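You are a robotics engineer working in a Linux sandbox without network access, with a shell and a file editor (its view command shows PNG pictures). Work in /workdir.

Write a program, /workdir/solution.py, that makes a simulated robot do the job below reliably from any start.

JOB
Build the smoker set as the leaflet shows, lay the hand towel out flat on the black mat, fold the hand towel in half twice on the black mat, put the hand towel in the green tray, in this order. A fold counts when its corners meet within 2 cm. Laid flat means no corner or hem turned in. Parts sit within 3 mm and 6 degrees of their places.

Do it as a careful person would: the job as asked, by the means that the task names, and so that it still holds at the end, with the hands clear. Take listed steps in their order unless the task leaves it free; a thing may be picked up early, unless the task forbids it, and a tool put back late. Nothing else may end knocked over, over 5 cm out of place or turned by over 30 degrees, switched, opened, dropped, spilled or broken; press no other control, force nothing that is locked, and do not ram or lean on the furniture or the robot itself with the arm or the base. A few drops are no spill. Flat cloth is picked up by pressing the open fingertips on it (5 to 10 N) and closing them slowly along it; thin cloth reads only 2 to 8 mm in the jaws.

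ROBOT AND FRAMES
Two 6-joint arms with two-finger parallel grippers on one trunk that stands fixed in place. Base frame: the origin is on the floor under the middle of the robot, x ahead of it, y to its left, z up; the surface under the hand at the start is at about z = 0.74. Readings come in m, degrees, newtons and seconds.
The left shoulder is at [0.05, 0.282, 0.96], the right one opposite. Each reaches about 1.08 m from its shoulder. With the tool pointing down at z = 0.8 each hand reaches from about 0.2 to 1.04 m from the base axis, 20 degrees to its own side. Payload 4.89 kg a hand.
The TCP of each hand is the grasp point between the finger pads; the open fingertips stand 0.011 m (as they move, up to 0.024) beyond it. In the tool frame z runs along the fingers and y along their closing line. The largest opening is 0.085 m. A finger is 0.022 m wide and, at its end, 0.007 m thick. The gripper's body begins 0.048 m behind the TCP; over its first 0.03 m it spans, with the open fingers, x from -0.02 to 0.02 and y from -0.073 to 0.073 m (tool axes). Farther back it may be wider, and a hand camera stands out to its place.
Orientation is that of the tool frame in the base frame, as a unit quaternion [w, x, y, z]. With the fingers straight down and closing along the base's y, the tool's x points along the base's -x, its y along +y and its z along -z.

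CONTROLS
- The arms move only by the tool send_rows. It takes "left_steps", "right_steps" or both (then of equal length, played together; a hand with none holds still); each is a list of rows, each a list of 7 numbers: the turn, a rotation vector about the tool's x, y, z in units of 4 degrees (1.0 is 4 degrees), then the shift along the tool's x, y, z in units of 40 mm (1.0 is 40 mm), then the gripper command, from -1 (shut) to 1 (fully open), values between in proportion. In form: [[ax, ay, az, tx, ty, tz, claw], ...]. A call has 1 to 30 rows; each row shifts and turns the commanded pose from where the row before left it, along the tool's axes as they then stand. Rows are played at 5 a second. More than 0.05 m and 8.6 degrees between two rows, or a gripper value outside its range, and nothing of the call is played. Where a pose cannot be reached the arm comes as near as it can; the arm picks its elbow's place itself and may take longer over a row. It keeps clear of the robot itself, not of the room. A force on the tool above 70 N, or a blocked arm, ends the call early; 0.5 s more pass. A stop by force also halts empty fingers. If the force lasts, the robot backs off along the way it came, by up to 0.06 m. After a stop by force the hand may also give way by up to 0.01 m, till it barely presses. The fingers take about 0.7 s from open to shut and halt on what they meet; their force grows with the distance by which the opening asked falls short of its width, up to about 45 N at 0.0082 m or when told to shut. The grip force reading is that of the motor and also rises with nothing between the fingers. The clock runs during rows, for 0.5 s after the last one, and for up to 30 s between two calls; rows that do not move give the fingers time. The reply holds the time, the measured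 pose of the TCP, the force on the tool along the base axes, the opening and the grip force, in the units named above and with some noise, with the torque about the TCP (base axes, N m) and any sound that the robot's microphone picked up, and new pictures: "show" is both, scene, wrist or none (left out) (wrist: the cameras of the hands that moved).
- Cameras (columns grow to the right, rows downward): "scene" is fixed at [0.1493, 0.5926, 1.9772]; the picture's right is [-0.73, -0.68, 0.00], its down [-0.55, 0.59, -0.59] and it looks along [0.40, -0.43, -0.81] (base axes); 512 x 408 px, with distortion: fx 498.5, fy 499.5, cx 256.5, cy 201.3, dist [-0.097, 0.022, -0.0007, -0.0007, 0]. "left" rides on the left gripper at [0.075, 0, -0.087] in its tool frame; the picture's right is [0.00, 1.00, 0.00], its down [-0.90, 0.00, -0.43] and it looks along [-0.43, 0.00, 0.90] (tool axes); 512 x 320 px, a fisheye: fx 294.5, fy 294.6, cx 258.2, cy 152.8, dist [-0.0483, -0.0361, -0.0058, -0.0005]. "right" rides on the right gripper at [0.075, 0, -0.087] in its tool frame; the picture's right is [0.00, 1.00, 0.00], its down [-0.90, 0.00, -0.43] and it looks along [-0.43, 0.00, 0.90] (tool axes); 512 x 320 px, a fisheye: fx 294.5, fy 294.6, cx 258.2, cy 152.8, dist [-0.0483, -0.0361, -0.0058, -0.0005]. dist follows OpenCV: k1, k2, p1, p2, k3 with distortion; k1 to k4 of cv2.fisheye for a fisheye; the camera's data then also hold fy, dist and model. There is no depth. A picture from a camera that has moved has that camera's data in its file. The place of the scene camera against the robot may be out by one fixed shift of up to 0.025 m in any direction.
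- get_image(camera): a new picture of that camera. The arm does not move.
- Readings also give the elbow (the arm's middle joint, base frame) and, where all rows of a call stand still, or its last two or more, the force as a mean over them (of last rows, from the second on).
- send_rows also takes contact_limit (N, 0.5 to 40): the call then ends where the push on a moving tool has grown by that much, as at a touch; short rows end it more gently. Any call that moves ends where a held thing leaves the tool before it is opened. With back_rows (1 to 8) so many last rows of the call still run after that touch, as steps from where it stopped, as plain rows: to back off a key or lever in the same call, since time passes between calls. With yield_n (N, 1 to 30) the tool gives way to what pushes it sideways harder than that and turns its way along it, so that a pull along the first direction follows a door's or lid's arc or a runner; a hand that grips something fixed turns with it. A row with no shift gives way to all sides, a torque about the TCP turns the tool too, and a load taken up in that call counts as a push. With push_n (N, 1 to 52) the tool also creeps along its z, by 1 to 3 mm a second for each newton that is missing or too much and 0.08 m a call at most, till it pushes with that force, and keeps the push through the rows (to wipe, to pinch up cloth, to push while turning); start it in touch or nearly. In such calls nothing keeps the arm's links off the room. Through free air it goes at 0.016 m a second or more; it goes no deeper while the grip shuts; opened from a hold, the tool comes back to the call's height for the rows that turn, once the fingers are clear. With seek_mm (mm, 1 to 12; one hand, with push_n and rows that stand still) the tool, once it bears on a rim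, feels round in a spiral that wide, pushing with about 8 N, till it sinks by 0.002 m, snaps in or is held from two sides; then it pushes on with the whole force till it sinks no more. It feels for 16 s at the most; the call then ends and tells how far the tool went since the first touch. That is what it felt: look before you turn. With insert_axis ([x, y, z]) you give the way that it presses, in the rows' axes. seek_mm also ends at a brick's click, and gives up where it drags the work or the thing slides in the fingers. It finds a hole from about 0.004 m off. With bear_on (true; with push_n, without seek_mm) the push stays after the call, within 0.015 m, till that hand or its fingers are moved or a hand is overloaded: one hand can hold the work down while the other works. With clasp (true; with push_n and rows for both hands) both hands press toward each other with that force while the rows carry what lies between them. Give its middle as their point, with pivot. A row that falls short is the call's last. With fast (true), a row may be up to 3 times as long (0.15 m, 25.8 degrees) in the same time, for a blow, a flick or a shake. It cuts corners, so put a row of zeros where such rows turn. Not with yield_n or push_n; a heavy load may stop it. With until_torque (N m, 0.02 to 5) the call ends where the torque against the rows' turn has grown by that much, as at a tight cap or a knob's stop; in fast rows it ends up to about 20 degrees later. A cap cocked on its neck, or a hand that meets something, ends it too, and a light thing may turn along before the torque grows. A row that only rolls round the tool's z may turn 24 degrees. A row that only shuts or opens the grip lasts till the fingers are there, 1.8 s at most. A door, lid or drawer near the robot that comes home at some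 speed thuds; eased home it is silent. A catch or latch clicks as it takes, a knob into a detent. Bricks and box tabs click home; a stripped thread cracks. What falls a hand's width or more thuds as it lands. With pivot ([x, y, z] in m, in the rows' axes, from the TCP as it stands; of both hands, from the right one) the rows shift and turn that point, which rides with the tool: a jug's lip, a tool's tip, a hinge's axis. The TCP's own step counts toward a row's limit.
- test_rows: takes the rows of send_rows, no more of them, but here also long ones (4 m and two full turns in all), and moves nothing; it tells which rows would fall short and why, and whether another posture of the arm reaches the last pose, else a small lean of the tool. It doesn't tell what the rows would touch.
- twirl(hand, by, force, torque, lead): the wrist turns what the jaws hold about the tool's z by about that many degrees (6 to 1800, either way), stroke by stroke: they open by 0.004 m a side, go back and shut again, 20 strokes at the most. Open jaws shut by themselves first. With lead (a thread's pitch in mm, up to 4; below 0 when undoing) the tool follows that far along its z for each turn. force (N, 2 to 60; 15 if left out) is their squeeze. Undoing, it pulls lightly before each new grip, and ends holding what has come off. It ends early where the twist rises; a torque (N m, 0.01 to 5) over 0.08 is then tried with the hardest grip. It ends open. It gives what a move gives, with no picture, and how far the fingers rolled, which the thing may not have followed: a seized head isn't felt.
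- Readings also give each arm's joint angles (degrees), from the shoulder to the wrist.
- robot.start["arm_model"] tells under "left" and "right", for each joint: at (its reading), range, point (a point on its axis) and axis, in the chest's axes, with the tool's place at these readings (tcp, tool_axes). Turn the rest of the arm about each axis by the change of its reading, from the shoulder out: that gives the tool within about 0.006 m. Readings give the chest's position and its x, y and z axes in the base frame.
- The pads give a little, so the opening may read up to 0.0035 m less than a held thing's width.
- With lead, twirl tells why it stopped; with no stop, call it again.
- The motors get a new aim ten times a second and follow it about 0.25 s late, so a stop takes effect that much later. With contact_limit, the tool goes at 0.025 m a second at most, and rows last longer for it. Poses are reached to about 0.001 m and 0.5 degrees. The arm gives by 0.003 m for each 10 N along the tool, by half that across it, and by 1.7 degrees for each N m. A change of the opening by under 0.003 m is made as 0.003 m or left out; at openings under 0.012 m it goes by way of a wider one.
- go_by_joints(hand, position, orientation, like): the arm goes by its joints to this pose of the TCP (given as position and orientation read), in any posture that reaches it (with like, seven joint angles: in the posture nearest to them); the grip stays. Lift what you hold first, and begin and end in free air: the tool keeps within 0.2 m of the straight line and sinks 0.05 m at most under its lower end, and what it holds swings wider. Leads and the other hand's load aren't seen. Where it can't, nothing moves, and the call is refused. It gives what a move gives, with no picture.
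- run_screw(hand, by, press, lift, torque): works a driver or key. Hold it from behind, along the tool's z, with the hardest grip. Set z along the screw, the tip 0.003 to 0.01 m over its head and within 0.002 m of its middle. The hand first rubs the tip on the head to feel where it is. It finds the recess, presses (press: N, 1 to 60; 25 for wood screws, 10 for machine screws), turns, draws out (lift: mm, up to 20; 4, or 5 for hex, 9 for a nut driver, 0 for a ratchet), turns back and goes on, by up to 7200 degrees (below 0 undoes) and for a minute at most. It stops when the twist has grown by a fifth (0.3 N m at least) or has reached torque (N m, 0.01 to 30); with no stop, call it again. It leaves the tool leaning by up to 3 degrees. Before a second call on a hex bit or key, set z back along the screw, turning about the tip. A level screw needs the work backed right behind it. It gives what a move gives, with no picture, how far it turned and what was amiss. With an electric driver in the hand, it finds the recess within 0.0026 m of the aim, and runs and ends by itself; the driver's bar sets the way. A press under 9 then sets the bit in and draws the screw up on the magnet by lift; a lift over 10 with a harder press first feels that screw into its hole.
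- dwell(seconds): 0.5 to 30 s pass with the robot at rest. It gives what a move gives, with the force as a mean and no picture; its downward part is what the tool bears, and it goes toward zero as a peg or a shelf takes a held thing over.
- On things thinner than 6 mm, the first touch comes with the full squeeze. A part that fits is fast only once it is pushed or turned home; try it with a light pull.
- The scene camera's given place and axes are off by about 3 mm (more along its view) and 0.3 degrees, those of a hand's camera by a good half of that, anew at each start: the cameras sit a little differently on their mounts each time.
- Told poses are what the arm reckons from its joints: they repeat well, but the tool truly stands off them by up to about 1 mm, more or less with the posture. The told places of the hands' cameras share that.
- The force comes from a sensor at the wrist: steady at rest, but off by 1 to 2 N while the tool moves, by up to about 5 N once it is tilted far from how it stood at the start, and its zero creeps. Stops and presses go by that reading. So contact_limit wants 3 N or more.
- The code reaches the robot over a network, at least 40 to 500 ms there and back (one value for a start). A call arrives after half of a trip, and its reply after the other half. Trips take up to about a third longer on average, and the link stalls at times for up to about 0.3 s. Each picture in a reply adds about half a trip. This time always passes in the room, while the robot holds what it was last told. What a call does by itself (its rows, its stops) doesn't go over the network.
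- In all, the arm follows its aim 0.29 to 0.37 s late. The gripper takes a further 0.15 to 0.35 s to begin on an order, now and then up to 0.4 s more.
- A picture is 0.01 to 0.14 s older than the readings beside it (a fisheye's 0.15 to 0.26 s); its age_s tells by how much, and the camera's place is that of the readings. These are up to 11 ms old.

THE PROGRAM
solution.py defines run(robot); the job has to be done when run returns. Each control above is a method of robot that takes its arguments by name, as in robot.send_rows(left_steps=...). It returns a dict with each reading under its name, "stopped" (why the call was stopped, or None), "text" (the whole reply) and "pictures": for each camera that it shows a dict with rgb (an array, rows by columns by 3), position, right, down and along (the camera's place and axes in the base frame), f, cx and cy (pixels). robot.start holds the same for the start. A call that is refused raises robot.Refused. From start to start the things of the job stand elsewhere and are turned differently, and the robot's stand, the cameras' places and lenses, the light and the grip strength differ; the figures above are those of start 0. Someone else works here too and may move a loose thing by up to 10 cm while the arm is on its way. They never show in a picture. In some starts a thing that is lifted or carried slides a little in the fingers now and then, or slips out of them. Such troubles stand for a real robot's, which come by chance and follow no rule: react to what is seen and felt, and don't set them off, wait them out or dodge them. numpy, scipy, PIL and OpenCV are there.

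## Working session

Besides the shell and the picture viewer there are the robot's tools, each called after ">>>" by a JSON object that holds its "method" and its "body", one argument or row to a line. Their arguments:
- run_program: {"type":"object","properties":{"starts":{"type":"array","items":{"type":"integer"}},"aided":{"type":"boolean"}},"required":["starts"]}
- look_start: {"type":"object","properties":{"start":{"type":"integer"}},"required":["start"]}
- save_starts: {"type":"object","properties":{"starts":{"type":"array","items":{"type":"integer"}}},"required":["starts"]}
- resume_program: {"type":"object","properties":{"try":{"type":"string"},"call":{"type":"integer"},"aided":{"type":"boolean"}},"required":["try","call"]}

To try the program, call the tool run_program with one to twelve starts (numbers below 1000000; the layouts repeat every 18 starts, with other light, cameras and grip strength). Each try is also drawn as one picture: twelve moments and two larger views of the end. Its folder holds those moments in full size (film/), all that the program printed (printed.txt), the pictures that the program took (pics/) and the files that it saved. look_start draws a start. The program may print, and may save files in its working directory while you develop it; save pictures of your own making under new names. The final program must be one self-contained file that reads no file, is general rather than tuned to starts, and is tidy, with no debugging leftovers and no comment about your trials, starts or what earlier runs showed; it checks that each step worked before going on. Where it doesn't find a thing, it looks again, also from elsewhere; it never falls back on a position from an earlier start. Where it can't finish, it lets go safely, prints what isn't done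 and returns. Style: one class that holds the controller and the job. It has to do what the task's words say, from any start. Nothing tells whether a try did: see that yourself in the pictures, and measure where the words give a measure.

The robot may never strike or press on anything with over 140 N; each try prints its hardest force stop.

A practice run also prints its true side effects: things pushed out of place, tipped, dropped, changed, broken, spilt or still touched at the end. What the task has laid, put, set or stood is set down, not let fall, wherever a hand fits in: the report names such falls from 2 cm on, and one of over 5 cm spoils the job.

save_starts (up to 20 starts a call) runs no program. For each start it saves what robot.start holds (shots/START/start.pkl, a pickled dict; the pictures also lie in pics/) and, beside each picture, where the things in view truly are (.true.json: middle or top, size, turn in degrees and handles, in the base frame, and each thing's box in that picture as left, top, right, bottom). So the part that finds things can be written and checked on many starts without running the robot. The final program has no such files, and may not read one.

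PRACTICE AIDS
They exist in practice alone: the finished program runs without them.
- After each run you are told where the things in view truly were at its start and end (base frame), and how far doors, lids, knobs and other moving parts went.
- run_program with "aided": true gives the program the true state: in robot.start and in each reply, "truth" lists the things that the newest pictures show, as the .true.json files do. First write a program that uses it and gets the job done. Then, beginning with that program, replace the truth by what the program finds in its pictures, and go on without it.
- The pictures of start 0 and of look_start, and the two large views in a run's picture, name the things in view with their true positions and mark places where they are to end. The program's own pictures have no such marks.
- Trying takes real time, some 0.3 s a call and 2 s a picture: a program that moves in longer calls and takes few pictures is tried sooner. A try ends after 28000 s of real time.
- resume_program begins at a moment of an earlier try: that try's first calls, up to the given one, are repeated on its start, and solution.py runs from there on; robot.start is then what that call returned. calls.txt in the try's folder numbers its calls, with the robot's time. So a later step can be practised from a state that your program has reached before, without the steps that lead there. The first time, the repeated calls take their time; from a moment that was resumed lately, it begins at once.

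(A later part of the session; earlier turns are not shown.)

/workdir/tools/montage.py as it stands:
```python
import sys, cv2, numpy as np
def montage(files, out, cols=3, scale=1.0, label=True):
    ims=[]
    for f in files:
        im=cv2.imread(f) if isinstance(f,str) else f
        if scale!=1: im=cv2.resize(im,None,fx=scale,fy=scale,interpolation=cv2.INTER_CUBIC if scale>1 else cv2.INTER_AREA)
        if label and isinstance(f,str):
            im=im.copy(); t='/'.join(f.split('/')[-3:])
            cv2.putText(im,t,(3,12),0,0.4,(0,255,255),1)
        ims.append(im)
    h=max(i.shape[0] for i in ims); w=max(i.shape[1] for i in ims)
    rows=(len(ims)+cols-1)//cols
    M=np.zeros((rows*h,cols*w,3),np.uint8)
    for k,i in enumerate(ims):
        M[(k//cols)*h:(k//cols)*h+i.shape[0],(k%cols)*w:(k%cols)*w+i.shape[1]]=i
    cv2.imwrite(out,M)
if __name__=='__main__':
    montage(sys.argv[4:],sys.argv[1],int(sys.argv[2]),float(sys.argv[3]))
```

```bash
cd /workdir && cat dev.py solution.py; cat /tmp/x5.py; cat /tmp/x6.py; cat tools/cdata.py
```

```text
"""logging wrapper used during development only"""
import copy, time, pickle, traceback, numpy as np
from main import *
def log(*a):
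    open('log.txt','a').write(' '.join(str(x) for x in a)+'\n')
def r3(v,k=3): return np.round(np.asarray(v,float),k).tolist()
class Spy:
    def __init__(s,robot):
        s.r=robot; s.start=robot.start; s.Refused=robot.Refused; s.truth={}; s.n=0; s.t=0; s.note(robot.start)
    def note(s,r):
        for t in r.get('truth') or []: s.truth[t['name']]=t
    def __getattr__(s,name):
        def call(**k):
            t0=time.time(); r=getattr(s.r,name)(**k); s.n+=1; s.note(r)
            if name=='get_image':
                p=r['pictures'][k['camera']]; log(' #%d'%s.n,'pic',k['camera']); return r
            if 'time' in r:
                s.t=r['time']
                hs=[h for h in HANDS if h+'_steps' in k] or HANDS
                extra={a:b for a,b in r.items() if not a.startswith(('left_','right_','chest','left joints','right joints')) and a not in('text','pictures','truth','time','stopped')}
                log(' #%d'%s.n,'t',r['time'],name if name!='send_rows' else len(k[hs[0]+'_steps']),{a:b for a,b in k.items() if 'steps' not in a} or '',*[f"{h[0]} {r[h+'_position']} F{r[h+'_wrist_force']} g{r[h+'_finger_gap']}" for h in hs],(r['stopped'] or '')[:90],str(extra or '')[:260] if not r['stopped'] else r.get('heard',''),'rt%.0f'%(time.time()-t0))
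            return r
        return call
class Dev(Job):
    def __init__(s,robot):
        super().__init__(Spy(robot)); s.npic=0; s.aided='truth' in robot.start; s.stage=None; s.v={}; s.rng=np.random.default_rng(int(np.asarray(robot.start['pictures']['scene']['rgb']).sum()))
    def develop(s,camera,raw):
        p=super().develop(camera,raw); s.npic+=1; p['id']=s.npic
        keep={k:raw[k] for k in raw}; st={k:v for k,v in s.state.items() if k not in('pictures','text','arm_model','truth')}
        pickle.dump(dict(camera=camera,raw=keep,state=st,truth=dict(s.robot.truth),mount=s.mount.get(camera),places=copy.deepcopy(s.places),call=s.robot.n),open('p%03d.pkl'%s.npic,'wb'))
        return p
    def keep(s,tag,**k):
        env={a:copy.deepcopy(getattr(s,a)) for a in('mat','mat_yaw','table','table_near','table_left','places','stands','wood_tint')}
        pickle.dump(dict(tag=tag,env=env,truth=dict(s.robot.truth),call=s.robot.n,t=s.robot.t,stage=s.stage,v=dict(s.v),**k),open('events.pkl','ab'))
    def towel_truth(s):
        t=s.robot.truth.get('hand towel'); return t and (t['own_corners'],t['lies_open'],t['top_z'])
    def find_towel(s,pictures,height=0.006):
        t=super().find_towel(pictures,height); s.keep('towel',pics=[p['id'] for p in pictures],towel=t,height=height)
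        if t is None: log('TOWEL none'); return t
        sh=s.towel_rectangle(t)
        log('TOWEL pics',[p['id'] for p in pictures],'area %.2f'%(t['area']/TOWEL**2),t['whole'],{k:r3(v,4) for k,v in sh.items()},'TRUE',s.towel_truth()); return t
    def pinch(s,poses,*a,**k):
        r=super().pinch(poses,*a,**k); log('PINCH',list(poses),'->',r,[s.opening(h) for h in poses])
        s.peek('pinched',list(poses),poses=poses); return r
    def peek(s,tag,hands,**k):
        if s.aided and s.stage in ('tray','move'):
            p=s.snap(hands[0]); s.keep(tag,pic=p['id'],tips={h:s.fingertips(h) for h in hands},gaps={h:s.opening(h) for h in hands},**k)
    def let_go(s,hands,*a,**k):
        s.peek('release',list(hands)); return super().let_go(hands,*a,**k)
    def vary(s,stage):
        s.stage=stage; s.v={k:v[s.rng.integers(len(v))] for k,v in s.variants[stage].items()}
        if 'both' in s.v: s.v['bite'],s.v['short']=s.v.pop('both')
        log('STEP',stage,s.v)
    def drag_towel(s,*a): log('STEP drag'); s.stage='drag'; return super().drag_towel(*a)
    def trail_towel(s,*a): log('STEP trail'); s.stage='trail'; return super().trail_towel(*a)
    def move(s,*legs,**k):
        way=s.waypoints(legs,k.get('step',0.04)); n=s.robot.n; r=super().move(*legs,**k)
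        if n==s.robot.n: log('REFUSED',[f.name for f in traceback.extract_stack()][-4:-1],r3(s.room_along(way)),r3(s.arms_apart({})))
        if r and 'push_n' not in k:
            for h,w in way.items():
                e=np.linalg.norm(w[-1][0]-s.pose(h)[0])
                if e>0.006: log('SHORT',h,r3(w[-1][0]),r3(e))
        return r
    def note(s,*a):
        log(*[x if isinstance(x,str) else r3(x,2) for x in a])
    def true(s,name):
        t=s.robot.truth.get(FULL[name]); return t and (t['centre'][:2],t['foot_top_z'][0],t['yaw'],t['tilt'])
    def measure(s,name,pictures,*a):
        before=s.places[name].copy(); r=super().measure(name,pictures,*a)
        v=s.outline_score(pictures,s.visible_edges(name,pictures),s.places[name][None])[0]
        log('MEASURE',name,'pic',[p['id'] for p in pictures],r,r3(s.places[name],4),'moved',r3((s.places[name]-before)[:3]*1000,1),'%.2f'%v,'TRUE',s.true(name)); return r
    def read_tin(s):
        super().read_tin(); log('TIN',s.npic,s.places['tin'][3],'TRUE',s.true('tin'))
    def calibrate(s):
        r=super().calibrate(); log('CAL',r,r3(s.mount['right']*1000,2),r3(s.places['board'],4)); return r
    def find_things(s,pictures,names):
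        super().find_things(pictures,names); log('FOUND',[p['id'] for p in pictures],{n:r3(s.places[n]) if n in s.places else None for n in names})
    def plan_grip(s,name):
        r=super().plan_grip(name); log('PLAN',name,[(round(s.yaw_of(f)),r3(f[2,0],2)) for f in r]); return r
FULL={'coaster':'copper coaster','glass':'small whisky glass','stone':'grey chilling stone','top':'oak smoker top','basket':'steel chip basket','lid':'walnut smoker lid','tin':'red oak chip tin','dish':'blue almond dish','board':'slate serving board'}
import sys; sys.path.insert(0,'/workdir')
from dev import *
def layers(j): return np.array(j.robot.truth['hand towel']['own_corners'])[j.order]
def spread2(c): return np.linalg.norm(c[:,None,:2]-c[None,:,:2],axis=-1).max()
def closeups(j,shape):
    pics=j.look_at_corners(shape); j.keep('close',pics=[p['id'] for p in pics],shape=shape,order=j.order)
def run(robot):
    j=Dev(robot)
    j.variants={'lay':dict(lay_bite=[(0.03,0.006,0.0),(0.04,0.007,1.0)]),
      'fold1':dict(far=[0.003,0.005],skew=[0.004,0.008]),
      'fold2':dict(far=[0.005,0.009],back=[0.003]),
      'move':dict(reach=[0.025,0.03]),'tray':dict(reach=[0.025,0.03])}
    try:
        j.survey(); j.keep('survey')
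        j.build_smoker(); log('BUILT',j.robot.t)
    except Exception:
        log(traceback.format_exc()); print(traceback.format_exc()[-200:])
    t0=j.robot.t; centre=j.on_mat(-0.07,0.3)
    try:
        while j.robot.t<t0+900:
            shape=j.spread_towel(centre); log('FLAT'); centre=j.mat
            c=(np.array(j.robot.truth['hand towel']['own_corners'])[:,:2]-shape['centre'])@axes(shape['yaw']).T
            j.order=[int(np.argmax(c@d)) for d in((-1,1),(1,1),(1,-1),(-1,-1))]; j.keep('order',order=j.order)
            j.vary('fold1'); shape=j.fold_once(shape,np.array([-1,0]),HANDS,0.004,np.array([-j.v['far'],j.v['skew']]))
            if shape is None: log('FAILED'); continue
            j.vary('fold2'); shape=j.fold_once(shape,np.array([0,1]),['left'],0.008,np.array([-j.v['back'],j.v['far']]))
            if shape is None: log('FAILED'); continue
            closeups(j,shape)
            if spread2(layers(j))>0.04: continue
            if j.rng.random()<0.25:
                j.vary('move'); spot=np.array([*j.on_mat(-0.03,0.03),0,j.mat_yaw])
                if j.lift_by_corners(shape):
                    a,*b=j.trailing(spot,0); j.move({**a,'step':0.02},{'rows':4},*b,step=0.01); j.let_go(['left'],np.zeros(2),0.06)
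                else: j.set_cloth_down(['left'])
                shape=j.towel_rectangle(j.look_at_towel(spot[:2],0.014)); closeups(j,shape)
                if spread2(layers(j))>0.04: continue
            j.vary('tray'); j.locate_tray()
            if j.put_in_tray(shape):
                centre=j.places['tray'][:2]; closeups(j,j.towel_rectangle(j.look_at_towel(centre,0.016))); j.stage=None
    except Exception:
        log(traceback.format_exc()); print(traceback.format_exc()[-200:])
import sys; sys.path.insert(0,'/workdir/tools')
from cdata import *
def corner_points(self,picture,corner,own,height,dbg=None):
    pitch=0.0005
    local=plan_grid([0.02,0.02],0.045,pitch)
    grid=corner+local@own
    colour,seen=self.rectify(picture,grid,self.table+height)
    light,_,green=self.tints(colour)
    inner=seen&(local.min(-1)>0.015)
    cloth=(light>np.median(light[inner])-0.8)&(green<0.3)&seen
    labels=ndimage.label(cv2.morphologyEx(cloth.astype(np.uint8),cv2.MORPH_OPEN,disc(2)))[0]
    cloth=labels==np.bincount(labels[inner]).argmax()
    rough=(~cloth).astype(float)
    for axis,blur in enumerate(((S1,S2),(S2,S1))):
        slope=np.abs(np.gradient(ndimage.gaussian_filter(np.log(colour+12).mean(-1),blur),axis=axis))
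        ridge=(slope-ndimage.minimum_filter1d(slope,13,axis))*(slope==ndimage.maximum_filter1d(slope,5,axis))
        rough=np.maximum(rough,np.clip(ridge/(FLOOR+MULT*np.percentile(slope[inner],75))-1,0,1))
    rough=ndimage.maximum_filter(rough,3)*seen
    patch=plan_grid([0,0],LEN,pitch)
    wedge=((patch.min(-1)>=0.1*patch.max(-1))&(np.linalg.norm(patch,axis=-1)<LEN))/(0.002+np.linalg.norm(patch,axis=-1))
    cover=cv2.filter2D(rough.astype(np.float32),-1,(wedge/wedge.sum()).astype(np.float32),borderType=cv2.BORDER_CONSTANT)
    ok=(cover<COV)&cloth
    if not ok.any(): return None
    top=local[ok][local[ok].sum(-1).argmin()]-OFF
    tips=[local[cloth][(local[cloth]@heading(a)).argmin()] for a in(22,68)]
    if dbg is not None: dbg.append((rough,ok,local))
    return corner+np.array([top,*tips])@own
S1,S2,K,FLOOR,MULT,LEN,COV,OFF=[float(x) for x in sys.argv[1:]] or (1.0,3,1,0.005,4,0.045,0.02,0.0)
if __name__=='__main__':
  for stages in(('fold2',),('move','tray')):
    ims=[]; E=[]
    for name,j,pics,sh,c,e in sets(stages=stages):
        corner,inw=j.open_corner(sh); A=axes(sh['yaw']); own=A*[[1],[-1]]; dbg=[]
        P=corner_points(j,pics[2],corner,own,0.02,dbg)
        if P is None: print(name,'none'); continue
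        L=(c[:,:2]-corner)@own.T; M=(P-corner)@own.T
        tt=[L[(L@heading(a)).argmin()] for a in(22,68)]
        E.append(np.r_[M[0]-L[3],M[1]-tt[0],M[2]-tt[1]]*1000)
        rough,ok,local=dbg[0]; im=cv2.cvtColor(np.clip(rough*255,0,255).astype(np.uint8),cv2.COLOR_GRAY2BGR); im[ok,0]=120
        for q,colr in zip(L,((255,0,0),(0,200,0),(0,200,255),(0,0,255))):
            r=(q-local[0,0])/0.0005; cv2.circle(im,(int(r[1]),int(r[0])),2,colr,-1)
        for q in M: r=(q-local[0,0])/0.0005; cv2.drawMarker(im,(int(r[1]),int(r[0])),(255,0,255),cv2.MARKER_CROSS,7)
        cv2.putText(im,name,(100,175),0,0.45,(0,255,255),1); ims.append(im)
    E=np.array(E); print(np.median(E,0).round(1),E.std(0).round(1)); print((E[:,:2]-E[:,4:]).round().astype(int).tolist())
    while len(ims)%9: ims.append(0*im)
    cv2.imwrite('/tmp/a%d.png'%len(stages),np.vstack([np.hstack(ims[i:i+9]) for i in range(0,len(ims),9)]))
import sys; sys.path.insert(0,'/workdir/tools'); sys.path.insert(0,'/tmp')
from cdata import *
import x5,itertools
D=[]
for name,j,pics,sh,c,e in sets(stages=('fold2','move','tray')):
    if name in('50:158','40:177'): continue
    corner,inw=j.open_corner(sh); own=axes(sh['yaw'])*[[1],[-1]]; D.append((name,j,pics[2],corner,own,(c[:,:2]-corner)@own.T,e['stage']))
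for S2,FL,MU,LEN,COV in itertools.product((3,5),(0.002,0.004),(0,1,2),(0.04,),(0.02,0.035)):
    x5.S1,x5.S2,x5.FLOOR,x5.MULT,x5.LEN,x5.COV=1,S2,FL,MU,LEN,COV; E=[]
    for name,j,p,corner,own,L,st in D:
        M=(x5.corner_points(j,p,corner,own,0.02)-corner)@own.T; tt=L[(L@heading(68)).argmin()]
        E.append(((M[0]-L[3])-(M[2]-tt))*1000)
    E=np.array(E); m=np.median(E,0); r=np.linalg.norm(E-m,axis=1)
    print(S2,FL,MU,LEN,COV,m.round(1),'med %.1f'%np.median(r),[(D[i][0],E[i].round().astype(int).tolist()) for i in np.flatnonzero(r>5)][:4],(r>5).sum())
import sys
sys.path.insert(0,'/workdir/tools')
from off import *
def sets(pattern='/workdir/runs/012_start*',stages=('fold2',)):
    for d in sorted(glob.glob(pattern)):
        for e in events(d):
            if e['tag']=='close' and e['stage'] in stages:
                j=job(0); setenv(j,e); pics=[load(j,d,n) for n in e['pics']]
                c=np.array(e['truth']['hand towel']['own_corners'])[e['order']]
                yield d.split('start')[1]+':%d'%e['pics'][0],j,pics,e['shape'],c,e
```

```bash
cd /workdir && cat tools/tmove.py; python3 tools/tmove.py runs/012_start* | head -70
```

```text
import sys
sys.path.insert(0,'/workdir/tools')
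from off import *
"""corner offsets (outward d, lateral l; rel. to their mean) before, at pinch, at release and after a T10 move"""
out=[]
for d in sys.argv[1:]:
    ev=events(d); j=job(0); order=None; name=d.split('start')[1].strip('/'); rec=None; first=False
    def off(e,yaw):
        c=np.array(e['truth']['hand towel']['own_corners'])[order]; A=axes(yaw+135)*[[1],[-1]]
        return (c[:,:2]-c[:,:2].mean(0))@A.T*1000
    for e in ev:
        if e['tag']=='order': order=e['order']
        if e['tag']=='towel' and e['towel'] is not None:
            setenv(j,e); sh=j.towel_rectangle(e['towel'])
            if e['stage'] in('move','tray') and rec and 'release' in rec:
                rec['end']=off(e,yaw1); rec['v']=e['v']; rec['name']=name+':%d'%e['pics'][0]; rec['st']=e['stage']
                tgt=j.places['tray'][:2] if e['stage']=='tray' else j.on_mat(-0.03,0.03); rec['pos']=(sh['centre']-tgt)@axes(yaw1).T*1000; rec['dyaw']=wrap(sh['yaw']-yaw1,90); out.append(rec)
            first=e['stage'] in('fold2','nudge2'); rec=None; last=e; yaw0=sh['yaw']
        if e['tag']=='pinched' and e['stage'] in('move','tray'):
            rec=dict(first=first,before=off(last,yaw0),pinched=off(e,yaw0),gap=e['gaps']['left']); yaw1=wrap(j.places['tray'][3],90) if e['stage']=='tray' else j.mat_yaw
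        if e['tag']=='release' and rec: rec['release']=off(e,yaw1); rec['gap2']=e['gaps']['left']
sp=lambda o:np.linalg.norm(o[:,None]-o[None],axis=-1).max()
f=lambda o:' '.join('%3.0f,%3.0f'%tuple(p) for p in o)
good=[r for r in out if sp(r['end'])<60 and r['gap']<0.04]
for key in sorted({str(r['v']) for r in good}):
    for fs in (True,False):
        g=[r for r in good if str(r['v'])==key and r['first']==fs]
        if not g: continue
        print(key,'first' if fs else 'later',len(g),'gap %.1f..%.1f'%(min(r['gap'] for r in g)*1000,max(r['gap'] for r in g)*1000),'pos',np.mean([r['pos'] for r in g],0).round(),np.std([r['pos'] for r in g],0).round(),'yaw %.0f'%np.mean([r['dyaw'] for r in g]))
        if fs:
            for k in('before','pinched','release','end'): print('   %8s'%k,f(np.mean([r[k] for r in g],0)),' sd %.1f'%np.std([r[k] for r in g],0).mean(),' spreads',sorted(int(sp(r[k])) for r in g))
for r in out:
    if sp(r['end'])>25 and r['first']: print(r['name'],r['v'],r['gap'],r['gap2']); [print('   ',f(r[k])) for k in('before','pinched','release','end')]
{'reach': 0.025} first 15 gap 7.0..11.5 pos [ 6. -5.] [3. 5.] yaw 1
     before  -1, -3   0,  3   6,  3  -5, -3  sd 3.7  spreads [11, 12, 13, 14, 14, 14, 16, 16, 17, 17, 17, 21, 23, 24, 26]
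    pinched   1, -1   2,  0   5,  1  -8, -0  sd 2.8  spreads [10, 11, 12, 13, 14, 14, 16, 16, 17, 18, 19, 20, 21, 21, 22]
    release   1, -0   2,  0   5,  0  -8, -1  sd 2.8  spreads [10, 10, 11, 13, 14, 15, 16, 18, 18, 18, 20, 20, 21, 21, 23]
        end  -3,  2   0,  2   7,  2  -3, -6  sd 4.1  spreads [10, 11, 13, 13, 14, 14, 16, 16, 18, 21, 24, 24, 24, 25, 26]
{'reach': 0.025} later 2 gap 9.9..10.1 pos [7. 6.] [5. 4.] yaw 3
{'reach': 0.03} first 14 gap 8.4..12.4 pos [ 4. -6.] [4. 3.] yaw 2
     before  -3, -3  -1,  1   7,  5  -3, -2  sd 3.5  spreads [13, 13, 14, 14, 15, 15, 16, 17, 18, 19, 19, 23, 23, 25]
    pinched  -1, -1  -1,  1   7,  3  -5, -2  sd 3.5  spreads [5, 10, 11, 12, 13, 13, 14, 15, 16, 16, 17, 17, 22, 34]
    release  -1, -2  -1,  1   7,  2  -5, -2  sd 3.6  spreads [7, 11, 11, 12, 12, 13, 14, 15, 15, 17, 18, 20, 22, 38]
        end  -7, -0  -2,  3   9,  3   1, -5  sd 4.2  spreads [13, 17, 18, 19, 19, 19, 20, 20, 20, 21, 22, 25, 25, 27]
{'reach': 0.03} later 1 gap 11.2..11.2 pos [1. 4.] [0. 0.] yaw -3
36:145 {'reach': 0.03} 0.0092 0.0092
     -5, -3   4, -3  13,  1 -12,  5
     -3,  1   7, -1  15,  1 -19, -1
     -2,  1   8, -0  16, -0 -22,  0
     -7,  1   5, -6  13,  1 -11,  4
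37:186 {'reach': 0.025} 0.0077 0.0077
     -8, -9   0, -4  14,  2  -6, 12
     -6, -1   1, -1  12,  2  -6,  1
     -7, -0   1, -1  12,  1  -6,  1
     -9, 10   1, -1  13, -5  -5, -4
40:175 {'reach': 0.025} 0.0076 0.0071
     -7, -8  -5,  2   7,  9   5, -2
     -7, -0  -8,  2   8, -1   7, -1
    -44,-38   4, 14  21, 11  19, 12
    -43,-40   3, 14  20, 15  20, 11
42:122 {'reach': 0.025} 0.0085 0.0085
     -2,  0   4,  3   8, -2 -10, -1
     -1, -1   4,  2   9, -1 -13,  0
      0, -0   5,  1   9, -1 -14,  0
     -5, 14   4, -1   8, -8  -6, -4
50:134 {'reach': 0.03} 0.0088 0.008
     -8, -3  -5, -5  14,  6  -0,  2
     -5,  0  -8, -2  15,  2  -2, -0
     -6, -1  -7, -0  15,  0  -1,  1
    -13, -0  -7,  3  14,  0   6, -2
52:115 {'reach': 0.03} 0.0124 0.012
     -2, -3  -7, -1   8,  8   1, -4
     -3,  3  -8,  1   8,  3   4, -8
     -4,  3  -7,  1   7,  4   4, -8
     -7,  4 -10,  5   9,  5   7,-14
```

```bash
cd /workdir && cat tools/off.py tools/dry.py tools/tseq.py tools/tfold.py; ls runs | tail -15; ls runs/012_start36 | grep -v '^p[0-9]' ; cat runs/012_start36/printed.txt | head
```

```text
import sys,json,pickle,glob,types
sys.path.insert(0,'/workdir'); sys.path.insert(0,'/workdir/tools')
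import numpy as np, cv2
from montage import montage
import main; from main import *
def truth(s):
    return {t['name']:t for c in('scene','left','right') for t in json.load(open(f'/workdir/shots/{s%18}/pics/000_{c}.true.json'))['things']}
def job(s):
    r=types.SimpleNamespace(start=pickle.load(open(f'/workdir/shots/{s%18}/start.pkl','rb')))
    return Job(r)
def pic(j,png,gap=0.085):
    """develop a saved picture; the tool pose is reckoned back from the camera's"""
    p=json.load(open(png[:-4]+'.json')); p['rgb']=cv2.imread(png)[...,::-1].copy(); cam=png.split('_')[-1][:-4]
    if cam!='scene':
        C=np.array([p['right'],p['down'],p['along']]).T; T=np.array([[0,1,0],[-0.9031,0,-0.4295],[-0.4295,0,0.9031]]).T
        R=Rotation.from_matrix(C@T.T); x,y,z,w=R.as_quat()
        j.state=dict(j.state); j.state[cam+'_orientation']=[w,x,y,z]; j.state[cam+'_position']=np.array(p['position'])-R.as_matrix()@CAMERA_AT; j.state[cam+'_finger_gap']=gap
    return j.develop(cam,p)
def bgr(c): return np.clip(c,0,255).astype(np.uint8)[...,::-1].copy()
def events(d):
    f=open(d+'/events.pkl','rb'); out=[]
    while True:
        try: out.append(pickle.load(f))
        except EOFError: return out
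def load(j,d,n,mount=None):
    r=pickle.load(open(f'{d}/p{n:03d}.pkl','rb')); j.state=r['state']
    if r['camera'] in HANDS: j.mount[r['camera']]=r['mount'][:3] if mount is None else mount
    p=j.develop(r['camera'],r['raw']); p['id']=n; p['truth']=r['truth']; p['call']=r['call']; return p
def setenv(j,ev):
    for k,v in ev['env'].items(): setattr(j,k,v)
FULL={'coaster':'copper coaster','glass':'small whisky glass','stone':'grey chilling stone','top':'oak smoker top','basket':'steel chip basket','lid':'walnut smoker lid','tin':'red oak chip tin','dish':'blue almond dish','board':'slate serving board'}
"""kinematic dry run with a fake robot and true places"""
from off import *
import os,time,traceback
os.chdir('/tmp')
class Fake:
    Refused=Exception
    def __init__(s,start): s.start=start; s.st={k:v for k,v in start.items() if k!='pictures'}; s.t=0; s.width=0.004; s.bad={}
    def flag(s,k,v): s.bad[k]=v if k not in s.bad else min(s.bad[k],v)
    def send_rows(s,**k):
        st=dict(s.st); st['stopped']=None; j=s.j; n=len(next(v for a,v in k.items() if 'steps' in a)); P={}
        for h in HANDS:
            w,x,y,z=st[h+'_orientation']; P[h]=[np.array(st[h+'_position']),Rotation.from_quat([x,y,z,w]),st[h+'_finger_gap']]
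        for i in range(n):
            for h in HANDS:
                if h+'_steps' in k:
                    r=k[h+'_steps'][i]; p,R,_=P[h]
                    assert np.linalg.norm(r[:3])*4<=8.6 and np.linalg.norm(r[3:6])*0.04<=0.05,r
                    p=p+R.apply(np.array(r[3:6])*0.04); R=R*Rotation.from_rotvec(np.radians(np.array(r[:3])*4)); g=max((r[6]+1)/2*OPEN,s.width if r[6]<-0.999 else 0); P[h]=[p,R,g]
                    a,b=j.posture(h,p,R.as_matrix())
                    if a>0.812: s.flag((j.stage,h,'reach',[f.name for f in traceback.extract_stack()][-3]),-round(float(a),3))
                    if abs(b)>172: s.flag((j.stage,h,'roll'),-round(abs(b)))
                    if j.stage not in PARTS:
                        c=j.hand_clearance(p,R.as_matrix(),g)
                        if c<0.006: s.flag((j.stage,h,'clear'),round(float(c),3))
            d=j.arms_apart({h:(P[h][0],P[h][1].as_matrix()) for h in HANDS})
            if d<0.036: s.flag((j.stage,'arms'),round(float(d),3))
            if k.get('contact_limit')==3 and np.linalg.norm((P['left'][0]-P['right'][0]))>0.256: st['stopped']='contact'; break
        for h in HANDS:
            x,y,z,w=P[h][1].as_quat(); st[h+'_orientation']=[w,x,y,z]; st[h+'_position']=P[h][0]; st[h+'_finger_gap']=P[h][2]
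        s.t+=n*0.2+0.8; s.st=st; return st
class J(Job):
    stage=None
    def snap(s,c): return {'tool':s.pose(c)}
    def measure(s,*a): return True
    def calibrate(s):
        for yaw in(-60,20,100): p=s.close_look(s.top_of('board'),yaw,0.2)
        return True
    def read_tin(s):
        for yaw in(-120,0,120): p=s.close_look(s.places['tin'][:3]+0.022*UP,yaw,0.2,42); print('<%d %.2f>'%(s.yaw_of(p['tool'][1]),p['tool'][0][2]-0.74),end='')
    def place_part(s,name): s.stage=name; s.robot.width=PARTS[name]['width']; super().place_part(name); s.stage='push'
    def take(s,name,frame): print(name,round(s.yaw_of(frame)),round(np.degrees(frame[2,0])),end=' '); return super().take(name,frame)
    def find_tray(s,*a): return s.places['tray']
    def move(s,*a,**k):
        t=s.robot.t; r=super().move(*a,**k)
        if t==s.robot.t: print('REFUSED',s.stage,[f.name for f in traceback.extract_stack()][-3:-1],end=' ')
        return r
    def let_go(s,hands,*a):
        if s.stage in('lay','fold1'): print('lean',round(np.degrees(np.arccos(-s.pose('right')[1][2,2]))),end=' ')
        return super().let_go(hands,*a)
    def find_towel(s,*a): return s.fake
def rect(j,c,size,yaw=0):
    o=np.concatenate([np.linspace(a,b,int(np.linalg.norm(b-a)/0.002),endpoint=False) for a,b in zip(*(lambda k:(k,np.roll(k,-1,0)))(np.array([(1,-1),(1,1),(-1,1),(-1,-1)])*size/2))])@axes(yaw)+c
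    return dict(outline=o,area=np.prod(size),centre=c,body=plan_grid(c,np.array(size)/2,0.006,yaw).reshape(-1,2),whole=True)
for s in map(int,sys.argv[1:]):
    j0=job(s); f=Fake(j0.state); j=J(f); f.j=j; T=truth(s); t0=time.time()
    j.mat=np.array(T['black mat']['top'][:2]); j.mat_yaw=0.0; j.table_near=-0.195; j.table_left=0.47
    v=np.arange(-1,0.6,0.004); j.stands=(v,np.where((v>-0.29)&(v<0.14),0.173,9.0))
    for n,m in {**FULL,'tray':'green tray'}.items():
        t=T.get(m) or dict(centre=j.mat+[0.17,0.32],yaw=0); j.places[n]=np.array([*t['centre'][:2],0.74,t['yaw'] if n in('board','stone','tin','tray') else 0.0])
    print('\n==',s,end=' ')
    try:
        (j.build_smoker() if not os.environ.get('NOPARTS') else [j.places.pop(n) for n in FULL]); print('sim',round(f.t),'cpu',round(time.time()-t0)); f.width=0.004
        j.v=dict(lay_bite=(0.03,0.006,0.0),reach=0.025)
        heap=rect(j,np.array(T['hand towel']['centre'][:2]),np.array([0.15,0.17]),20)
        j.stage='look'; j.fake=heap; j.look_at_towel(heap['centre'])
        j.stage='drag'; j.drag_towel(heap,[]); j.stage='trail'; j.take_a_corner(heap,np.zeros(2),'left',[]); j.trail_towel()
        j.stage='look'; j.look_at_towel(j.mat)
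        j.stage='lay'; flat=rect(j,j.on_mat(-0.01,0),np.array([0.275,0.277])); j.hang_and_lay(j.choose_pair(flat,0,[]),[])
        j.stage='look'; j.look_at_towel(j.mat)
        j.stage='fold1'; j.fold_over(j.towel_rectangle(flat),-heading(0),HANDS,0.004,np.array([-0.004,0.007]))
        j.stage='look'; half=rect(j,j.on_mat(-0.08,0),np.array([0.136,0.277])); j.look_at_towel(half['centre'])
        j.stage='fold2'; j.fold_over(j.towel_rectangle(half),heading(90),['left'],0.008,np.array([-0.003,0.007]))
        j.stage='look'; q=rect(j,j.on_mat(-0.08,0.068),np.array([0.136,0.14])); j.look_at_towel(q['centre'])
        j.stage='close'; print([round(float(p['tool'][0][2])-0.74,3) for p in j.look_at_corners(j.towel_rectangle(q))],end=' ')
        j.stage='tray'; j.locate_tray(); print(j.put_in_tray(j.towel_rectangle(q)),end=' ')
        q=rect(j,j.places['tray'][:2],np.array([0.136,0.14]),j.places['tray'][3])
        j.stage='look'; j.look_at_towel(j.places['tray'][:2]); j.stage='close2'; j.look_at_corners(j.towel_rectangle(q)); j.stage='untray';  j.take_a_corner(q,heading(135)/2,'left',[],0.022); j.trail_towel()
    except Exception: print(traceback.format_exc()[-500:])
    print('sim',round(f.t),f.bad)
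import sys,itertools
sys.path.insert(0,'/workdir/tools')
from off import *
"""per-start sequence, and layer offsets (mm, mat frame, relative to layer 1 or 4) after every fold stage"""
rows={}
for d in sys.argv[1:]:
    ev=events(d); j=job(0); seq=''; order=None; name=d.split('start')[1].strip('/'); prev=None
    for e in ev:
        if e['tag']=='order': order=e['order']
        if e['tag']!='towel' or e['towel'] is None: continue
        setenv(j,e); sh=j.towel_rectangle(e['towel']); tr=e['truth'].get('hand towel')
        st=e['stage']; a=e['towel']['area']/TOWEL**2
        if st in('fold1','fold2','tray','move','nudge1','nudge2') and tr and order:
            c=np.array(tr['own_corners'])[order]; A=axes(sh['yaw'])
            if st[-1]=='1':
                o=np.array([(c[1,:2]-c[0,:2])@A.T,(c[2,:2]-c[3,:2])@A.T])*1000; m=np.linalg.norm(o,axis=1).max()
            else:
                o=(c[1:,:2]-c[0,:2])@A.T*1000; m=np.linalg.norm(c[:,None,:2]-c[None,:,:2],axis=-1).max()*1000
            m3=np.linalg.norm(c[:,None]-c[None],axis=-1).max()*1000
            txt=' '.join('(%3d %3d)'%tuple(np.round(p)) for p in o)
            rows.setdefault(st,[]).append((' '.join(str(v) for v in e['v'].values()),name,e['pics'][0],txt,'m%d'%m,'' if st[-1]=='1' else '3d%d'%m3,np.round(sh['size']*1000).astype(int).tolist(),'from '+str(prev) if st not in('fold1',) else ''))
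            prev=txt
            seq+=' %s:%d'%(st[0]+st[-1],m)
        else:
            seq+=' %s%.0f%s'%({'lay':'L','drag':'D','trail':'T',None:'-'}.get(st,'?'),100*(tr['lies_open'] if tr else a),'*' if j.lies_flat(sh) else '')
    print(name,seq,'t',ev[-1]['t'])
import os
for k,v in rows.items():
    if k not in os.environ.get('SHOW','').split(','): continue
    print(k); last=None
    for r in sorted(v,key=lambda r:r[0]):
        if r[0]!=last: print(' ',r[0]); last=r[0]
        print('    ',*r[1:])
import sys
sys.path.insert(0,'/workdir/tools')
from off import *
"""absolute corner motion through the folds, measured rectangle against truth, fold-2 pinch gap"""
import re
for d in sys.argv[1:]:
    ev=events(d); j=job(0); name=d.split('start')[1].strip('/'); order=None; last=None
    gaps=[]; L=open(d+'/log.txt').read().split('\n'); st=None
    for i,l in enumerate(L):
        if l.startswith('STEP'): st=l.split()[1]
        if l.startswith('PINCH') and st=='fold2':
            later=[re.findall(r' g([\d.]+)',x) for x in L[i+1:i+3]]
            gaps.append((int([x for x in L[:i] if x.startswith(" #")][-1].split()[0][1:]),l.split()[-1],[x[0] for x in later if x][:1]))
    for e in ev:
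        if e['tag']=='order': order=e['order']; flat=last; f1=None
        if e['tag']!='towel' or e['towel'] is None: continue
        setenv(j,e); sh=j.towel_rectangle(e['towel']); e['sh']=sh; e['c']=np.array(e['truth']['hand towel']['own_corners'])
        if e['stage']=='fold1' and order: f1=e
        if e['stage']=='fold2' and order and f1:
            A=axes(f1['sh']['yaw']); c0=flat['c'][order]; c1=f1['c'][order]; c2=e['c'][order]
            g=[x for x in gaps if f1['call']<x[0]<e['call']]
            s=f1['sh']; loc=(c1[:,:2]-s['centre'])@A.T*1000; half=s['size']*500
            f=lambda v:'(%3d %3d)'%tuple(np.round(v))
            end=(c2[:,:2]-s['centre'])@A.T*1000
            print(name,e['pics'][0],list(e['v'].values())[0],'c1 moved',f((c1[0,:2]-c0[0,:2])@A.T*1000),f((c2[0,:2]-c1[0,:2])@A.T*1000),'rel rect: L',f(loc[0]-half*[-1,1]),f(loc[1]-half*[-1,1]),'R',f(loc[2]+half),f(loc[3]+half),'end3,4',f(end[2]-half*[-1,1]),f(end[3]-half*[-1,1]),g[0][1:] if g else '')
            f1=None
        last=e
011_start32
011_start34
011_start35
012_start36
012_start37
012_start38
012_start39
012_start40
012_start42
012_start44
012_start45
012_start47
012_start49
012_start50
012_start52
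calls.txt
events.pkl
film
film.png
log.txt
pics
printed.txt
solution.py
```

```bash
cd /workdir && python3 /tmp/x5.py 1 4 1 0.003 2 0.04 0.025 0; SHOW=fold1,fold2 python3 tools/tseq.py runs/012_start* | cut -c1-260
```

```text
[-0.5  0.9 -1.3  0.5 -0.8 -0.8] [ 7.1 17.4  2.2  2.4  1.8  1.5]
[[1, 1], [0, 2], [0, 1], [0, 1], [1, 1], [1, 1], [0, 2], [-1, 1], [0, 3], [0, 1], [0, 2], [-1, 1], [1, 2], [0, 1], [2, 2], [2, 3], [-1, 2], [1, 2], [0, 2], [0, 1], [0, 3], [-1, 2], [-1, 1], [2, 0], [-1, 3], [0, 1], [-1, 1], [0, 2], [0, 1], [-37, -97], [4, 2]]
[-0.5  1.  -1.5  0.8 -0.7 -0.6] [4.4 2.1 2.1 1.7 2.8 1.4]
[[-1, 3], [-1, 2], [0, 2], [0, 3], [1, 1], [-1, 0], [-9, 7], [-1, 4], [-1, 4], [-1, 3], [-1, 3], [-2, 2], [2, 1], [0, 1], [-1, 1], [3, 2], [-1, 0], [4, 1], [-5, 1], [1, 2], [0, 2], [0, 1], [-1, 1], [11, -3], [0, 2], [14, 3], [5, 4], [-1, 5], [0, 1], [1, 1], [-1, 3], [-2, 3], [2, 0]]
36  -41 D79 L79 L76 T52 L92 L99* f1:10 f2:14 me:17 ty:19 -25 T33 T48 L51 L56 L54 L54 T51 L56 L99* f1:28 f2:25 me:25 ty:25 t 1352.5
37  -35 D36 D36 D61 L73 L98* L100* f1:9 f2:158 f2:158 T51 T45 L74 L100* f1:10 f2:26 ty:24 -26 T44 T52 L82 L100* f1:12 f2:19 ty:21 -23 T81 L100* f1:26 f2:24 ty:26 t 1571.1
38  -35 D62 L91 L100* L100* f1:13 f2:23 ty:18 -24 T45 L56 L53 L91 L100* f1:13 f2:17 ty:13 -24 T46 L100* f1:10 f2:157 f2:157 T73 L76 L99* f1:10 f2:16 ty:19 t 1320.6
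39  -36 D39 D39 D58 L79 L100* f1:12 f2:14 ty:18 -23 T59 L87 L100* f1:8 f2:16 ty:14 -23 T30 T54 T48 L75 L100* f1:12 f2:21 me:24 ty:16 t 1375.9
40  -36 D38 D63 L74 L99* L100* f1:12 f2:15 ty:20 -24 T46 T46 T43 T44 L97* L100* f1:10 f2:17 ty:24 -26 T38 L100* f1:12 f2:22 ty:83 t 1559.0
42  -36 D69 L95 L100* f1:9 f2:12 ty:13 -25 T41 T49 L92 L100* f1:20 f2:17 ty:25 -24 T41 L55 L58 L63 L67 L100* f1:12 f2:11 ty:10 -23 T46 L54 L62 T53 L86 L100* f1:10 f2:14 ty:16 t 1611.2
44  -38 D54 T33 T47 T45 L83 L100* f1:13 f2:13 ty:21 -26 T47 L23 T48 T35 T29 T49 T50 L52 L42 T44 L92 L97 L100* f1:7 f2:14 ty:14 t 1345.5
45  -36 D48 L88 L100* f1:11 f2:13 ty:19 -25 T41 L46 L100* f1:4 f2:15 ty:19 -25 T57 L99* L100* f1:11 f2:161 f2:161 T57 L38 L93 L100* f1:6 f2:143 t 1522.4
47  -38 D74 L67 L100* f1:12 f2:14 ty:16 -24 T31 T34 T41 L53 L57 L100* f1:11 f2:19 ty:20 -22 T32 T55 L48 L56 T45 L70 L100* f1:8 f2:162 t 1342.3
49  -35 D66 L75 L98* L100* f1:10 f2:140 f2:140 T57 L100* L98 L100* f1:11 f2:13 ty:13 -22 T44 L52 L99* f1:8 f2:18 ty:20 -25 T48 L100* L99* f1:9 f2:23 ty:22 t 1379.3
50  -37 D72 L98 L100* L100* f1:13 f2:16 ty:11 -25 T32 L32 T30 L30 T32 D51 L55 L55 L100* f1:5 f2:23 ty:27 -24 T26 L26 T53 L94 L100* f1:13 f2:103 t 1373.1
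52  -35 D37 D68 L73 L44 L59 T44 L51 L100* f1:8 f2:142 f2:142 T65 L76 L100* L100 L98* f1:8 f2:17 ty:25 -26 T35 T33 T41 T41 L43 L44 L52 T66 L71 L100* f1:6 f2:174 t 1573.8
fold1
  0.003 0.004
     37 109 ( -3   4) ( -8   6) m10  [136, 279] 
     37 142 ( -5   2) (-11   5) m12  [136, 279] 
     38 140 (  9   6) (  3   3) m10  [135, 277] 
     42 107 ( -2   8) (-17  11) m20  [136, 282] 
     42 181 (  1   4) ( -9   5) m10  [134, 277] 
     44 83 ( 13   1) ( -1   4) m13  [137, 279] 
     45 163 (  6   3) (  1   3) m6  [136, 281] 
     47 150 (  7   3) (  4   7) m8  [137, 281] 
     49 122 (  8   3) (  4  -1) m8  [136, 277] 
     50 119 ( -1   1) ( -5   3) m5  [137, 278] 
     52 84 ( -4  -2) ( -3   8) m8  [133, 277] 
     52 100 (  8  -2) (  4   0) m8  [132, 277] 
  0.003 0.008
     36 133 ( -5  11) (-26  10) m28  [139, 280] 
     38 76 ( 12   7) (  2   8) m13  [134, 277] 
     40 94 ( 10   8) (  4   8) m12  [136, 284] 
     40 160 (  8   9) (  5  10) m12  [135, 283] 
     42 74 (  2   6) ( -6   8) m9  [134, 281] 
     47 74 (  8   5) ( -8   9) m12  [139, 282] 
     47 111 (  8   8) ( -4   7) m11  [137, 281] 
     49 77 (  8   7) (  0   9) m10  [137, 280] 
     50 76 ( 12   5) ( -9  10) m13  [136, 278] 
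  0.005 0.004
     38 111 (  1   2) (-10   9) m13  [137, 278] 
     39 111 (  8   1) (  2   5) m8  [137, 280] 
     45 87 ( -1   4) ( -2  11) m11  [138, 282] 
     45 118 (  0   1) (  1   4) m4  [136, 281] 
     49 153 (  5   8) (  4   5) m9  [134, 278] 
     52 145 ( -5  -4) (  2   2) m6  [132, 278] 
  0.005 0.008
     36 80 ( -2   3) ( -6   9) m10  [135, 279] 
     37 95 ( -1   6) ( -7   6) m9  [134, 280] 
     37 171 ( -1  10) (-25   8) m26  [139, 281] 
     38 152 (  3   8) ( -5   9) m10  [137, 278] 
     39 80 (  4   3) ( -9   9) m12  [136, 281] 
     39 146 (  6   9) (  3  12) m12  [136, 282] 
     40 131 (  6   7) (  5   9) m10  [136, 283] 
     42 144 (  5   8) (-10   7) m12  [136, 281] 
     44 134 ( -1   7) ( -4   4) m7  [140, 281] 
     45 149 ( -1   6) ( -7   9) m11  [139, 283] 
     49 91 (  6  10) (  0   7) m11  [136, 278] 
     50 154 (  7   3) ( -9  10) m13  [135, 278] 
fold2
  0.005 0.003
     36 82 ( -1   3) ( -2   9) (  3  -5) m14 3d19 [136, 144] from ( -2   3) ( -6   9)
     36 135 ( -7   7) (-11  16) ( 10   0) m25 3d27 [141, 141] from ( -5  11) (-26  10)
     37 144 ( -8   3) ( -6  19) ( -1   9) m19 3d21 [135, 144] from ( -5   2) (-11   5)
     38 78 (  9   8) (  1  -3) (  0 -14) m23 3d27 [138, 141] from ( 12   7) (  2   8)
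     38 142 (  9   6) (  6   0) (-32 -147) m157 3d157 [136, 182] from (  9   6) (  3   3)
     38 144 (  9   6) (  6   0) (-32 -147) m157 3d157 [140, 177] from (  9   6) (  6   0) (-32 -147)
     39 82 (  3   3) ( -2  -1) (  2 -11) m14 3d22 [136, 143] from (  4   3) ( -9   9)
     39 148 (  6   7) (  2   0) ( -3 -13) m21 3d25 [140, 144] from (  6   9) (  3  12)
     40 96 ( 10   5) (  3  15) ( -1   4) m15 3d17 [141, 145] from ( 10   8) (  4   8)
     42 76 (  0   6) ( -1   5) (  2  -6) m12 3d21 [134, 143] from (  2   6) ( -6   8)
     42 109 ( -2   6) ( -8   5) (  5  -7) m17 3d22 [135, 140] from ( -2   8) (-17  11)
     42 183 (  1   4) ( -1   9) (  5  -4) m14 3d21 [132, 142] from (  1   4) ( -9   5)
     44 136 (  0   6) ( -3   8) ( -1  -6) m14 3d19 [140, 141] from ( -1   7) ( -4   4)
     45 89 ( -1   3) ( -3   4) ( -1  -9) m13 3d22 [137, 145] from ( -1   4) ( -2  11)
     45 165 (  7   3) ( -1   4) (-31 -135) m143 3d144 [138, 174] from (  6   3) (  1   3)
     49 79 (  8   7) (  6   4) (-21 -130) m140 3d141 [137, 182] from (  8   7) (  0   9)
     49 81 (  8   7) (  6   4) (-22 -130) m140 3d141 [141, 175] from (  8   7) (  6   4) (-21 -130)
     49 93 (  6  10) (  2  13) (  5   5) m13 3d19 [136, 138] from (  6  10) (  0   7)
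     50 78 (  9   6) ( -4   1) (  1  -8) m16 3d22 [137, 142] from ( 12   5) ( -9  10)
     52 86 ( -4  -2) (  3   1) (-35 -137) m142 3d143 [135, 178] from ( -4  -2) ( -3   8)
     52 88 ( -4  -2) (  3   1) (-37 -136) m142 3d143 [140, 170] from ( -4  -2) (  3   1) (-35 -137)
     52 147 ( -5  -4) (  7   1) (-33 -168) m174 3d175 [135, 187] from ( -5  -4) (  2   2)
  0.009 0.003
     37 97 ( -5   3) ( -3  17) (-23 -140) m158 3d158 [134, 186] from ( -1   6) ( -7   6)
     37 99 ( -5   3) ( -3  17) (-21 -140) m158 3d158 [139, 181] from ( -5   3) ( -3  17) (-23 -140)
     37 111 ( -3   4) ( -2  26) (  0  12) m26 3d26 [136, 148] from ( -3   4) ( -8   6)
     37 173 ( -3  10) ( -7  24) ( 13  17) m24 3d26 [142, 145] from ( -1  10) (-25   8)
     38 113 ( -1   1) ( -1   9) (  4  -8) m17 3d20 [137, 137] from (  1   2) (-10   9)
     38 154 (  3   5) (  0   8) (  5  -8) m16 3d22 [136, 138] from (  3   8) ( -5   9)
     39 113 (  8   3) (  3   4) ( -2 -10) m16 3d19 [141, 141] from (  8   1) (  2   5)
     40 133 (  7   5) (  4  17) ( -3   7) m17 3d18 [141, 146] from (  6   7) (  5   9)
     40 162 (  6   8) (  2  22) ( -4  13) m22 3d23 [141, 147] from (  8   9) (  5  10)
     42 146 (  5   8) (  4   8) ( 11   0) m11 3d20 [133, 141] from (  5   8) (-10   7)
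     44 85 ( 10   2) (  1  10) ( -2  -2) m13 3d17 [141, 143] from ( 13   1) ( -1   4)
     45 120 (  0   2) ( -2  15) ( -6   5) m15 3d18 [139, 145] from (  0   1) (  1   4)
     45 151 ( -2   7) (  2  10) (-28 -148) m161 3d162 [138, 190] from ( -1   6) ( -7   9)
     45 153 ( -2   7) (  2  10) (-29 -148) m161 3d162 [142, 189] from ( -2   7) (  2  10) (-28 -148)
     47 76 (  5   7) (  1  11) (  6  -3) m14 3d20 [138, 145] from (  8   5) ( -8   9)
     47 113 (  7   8) ( -1   4) (  7 -11) m19 3d23 [137, 144] from (  8   8) ( -4   7)
     47 152 (  5   4) ( 19  23) (-19 -136) m162 3d163 [137, 194] from (  7   3) (  4   7)
     49 124 (  8   3) (  2  18) ( -2   4) m18 3d19 [138, 144] from (  8   3) (  4  -1)
     49 155 (  5   6) (  7  22) ( -1   9) m23 3d23 [139, 144] from (  5   8) (  4   5)
     50 121 ( -3   1) ( -8  22) ( -2   9) m23 3d25 [139, 149] from ( -1   1) ( -5   3)
     50 156 (  6   4) ( -6  10) ( 31 -87) m103 3d104 [137, 141] from (  7   3) ( -9  10)
     52 102 (  5  -2) (  1  15) ( -3   2) m17 3d19 [136, 142] from (  8  -2) (  4   0)
```

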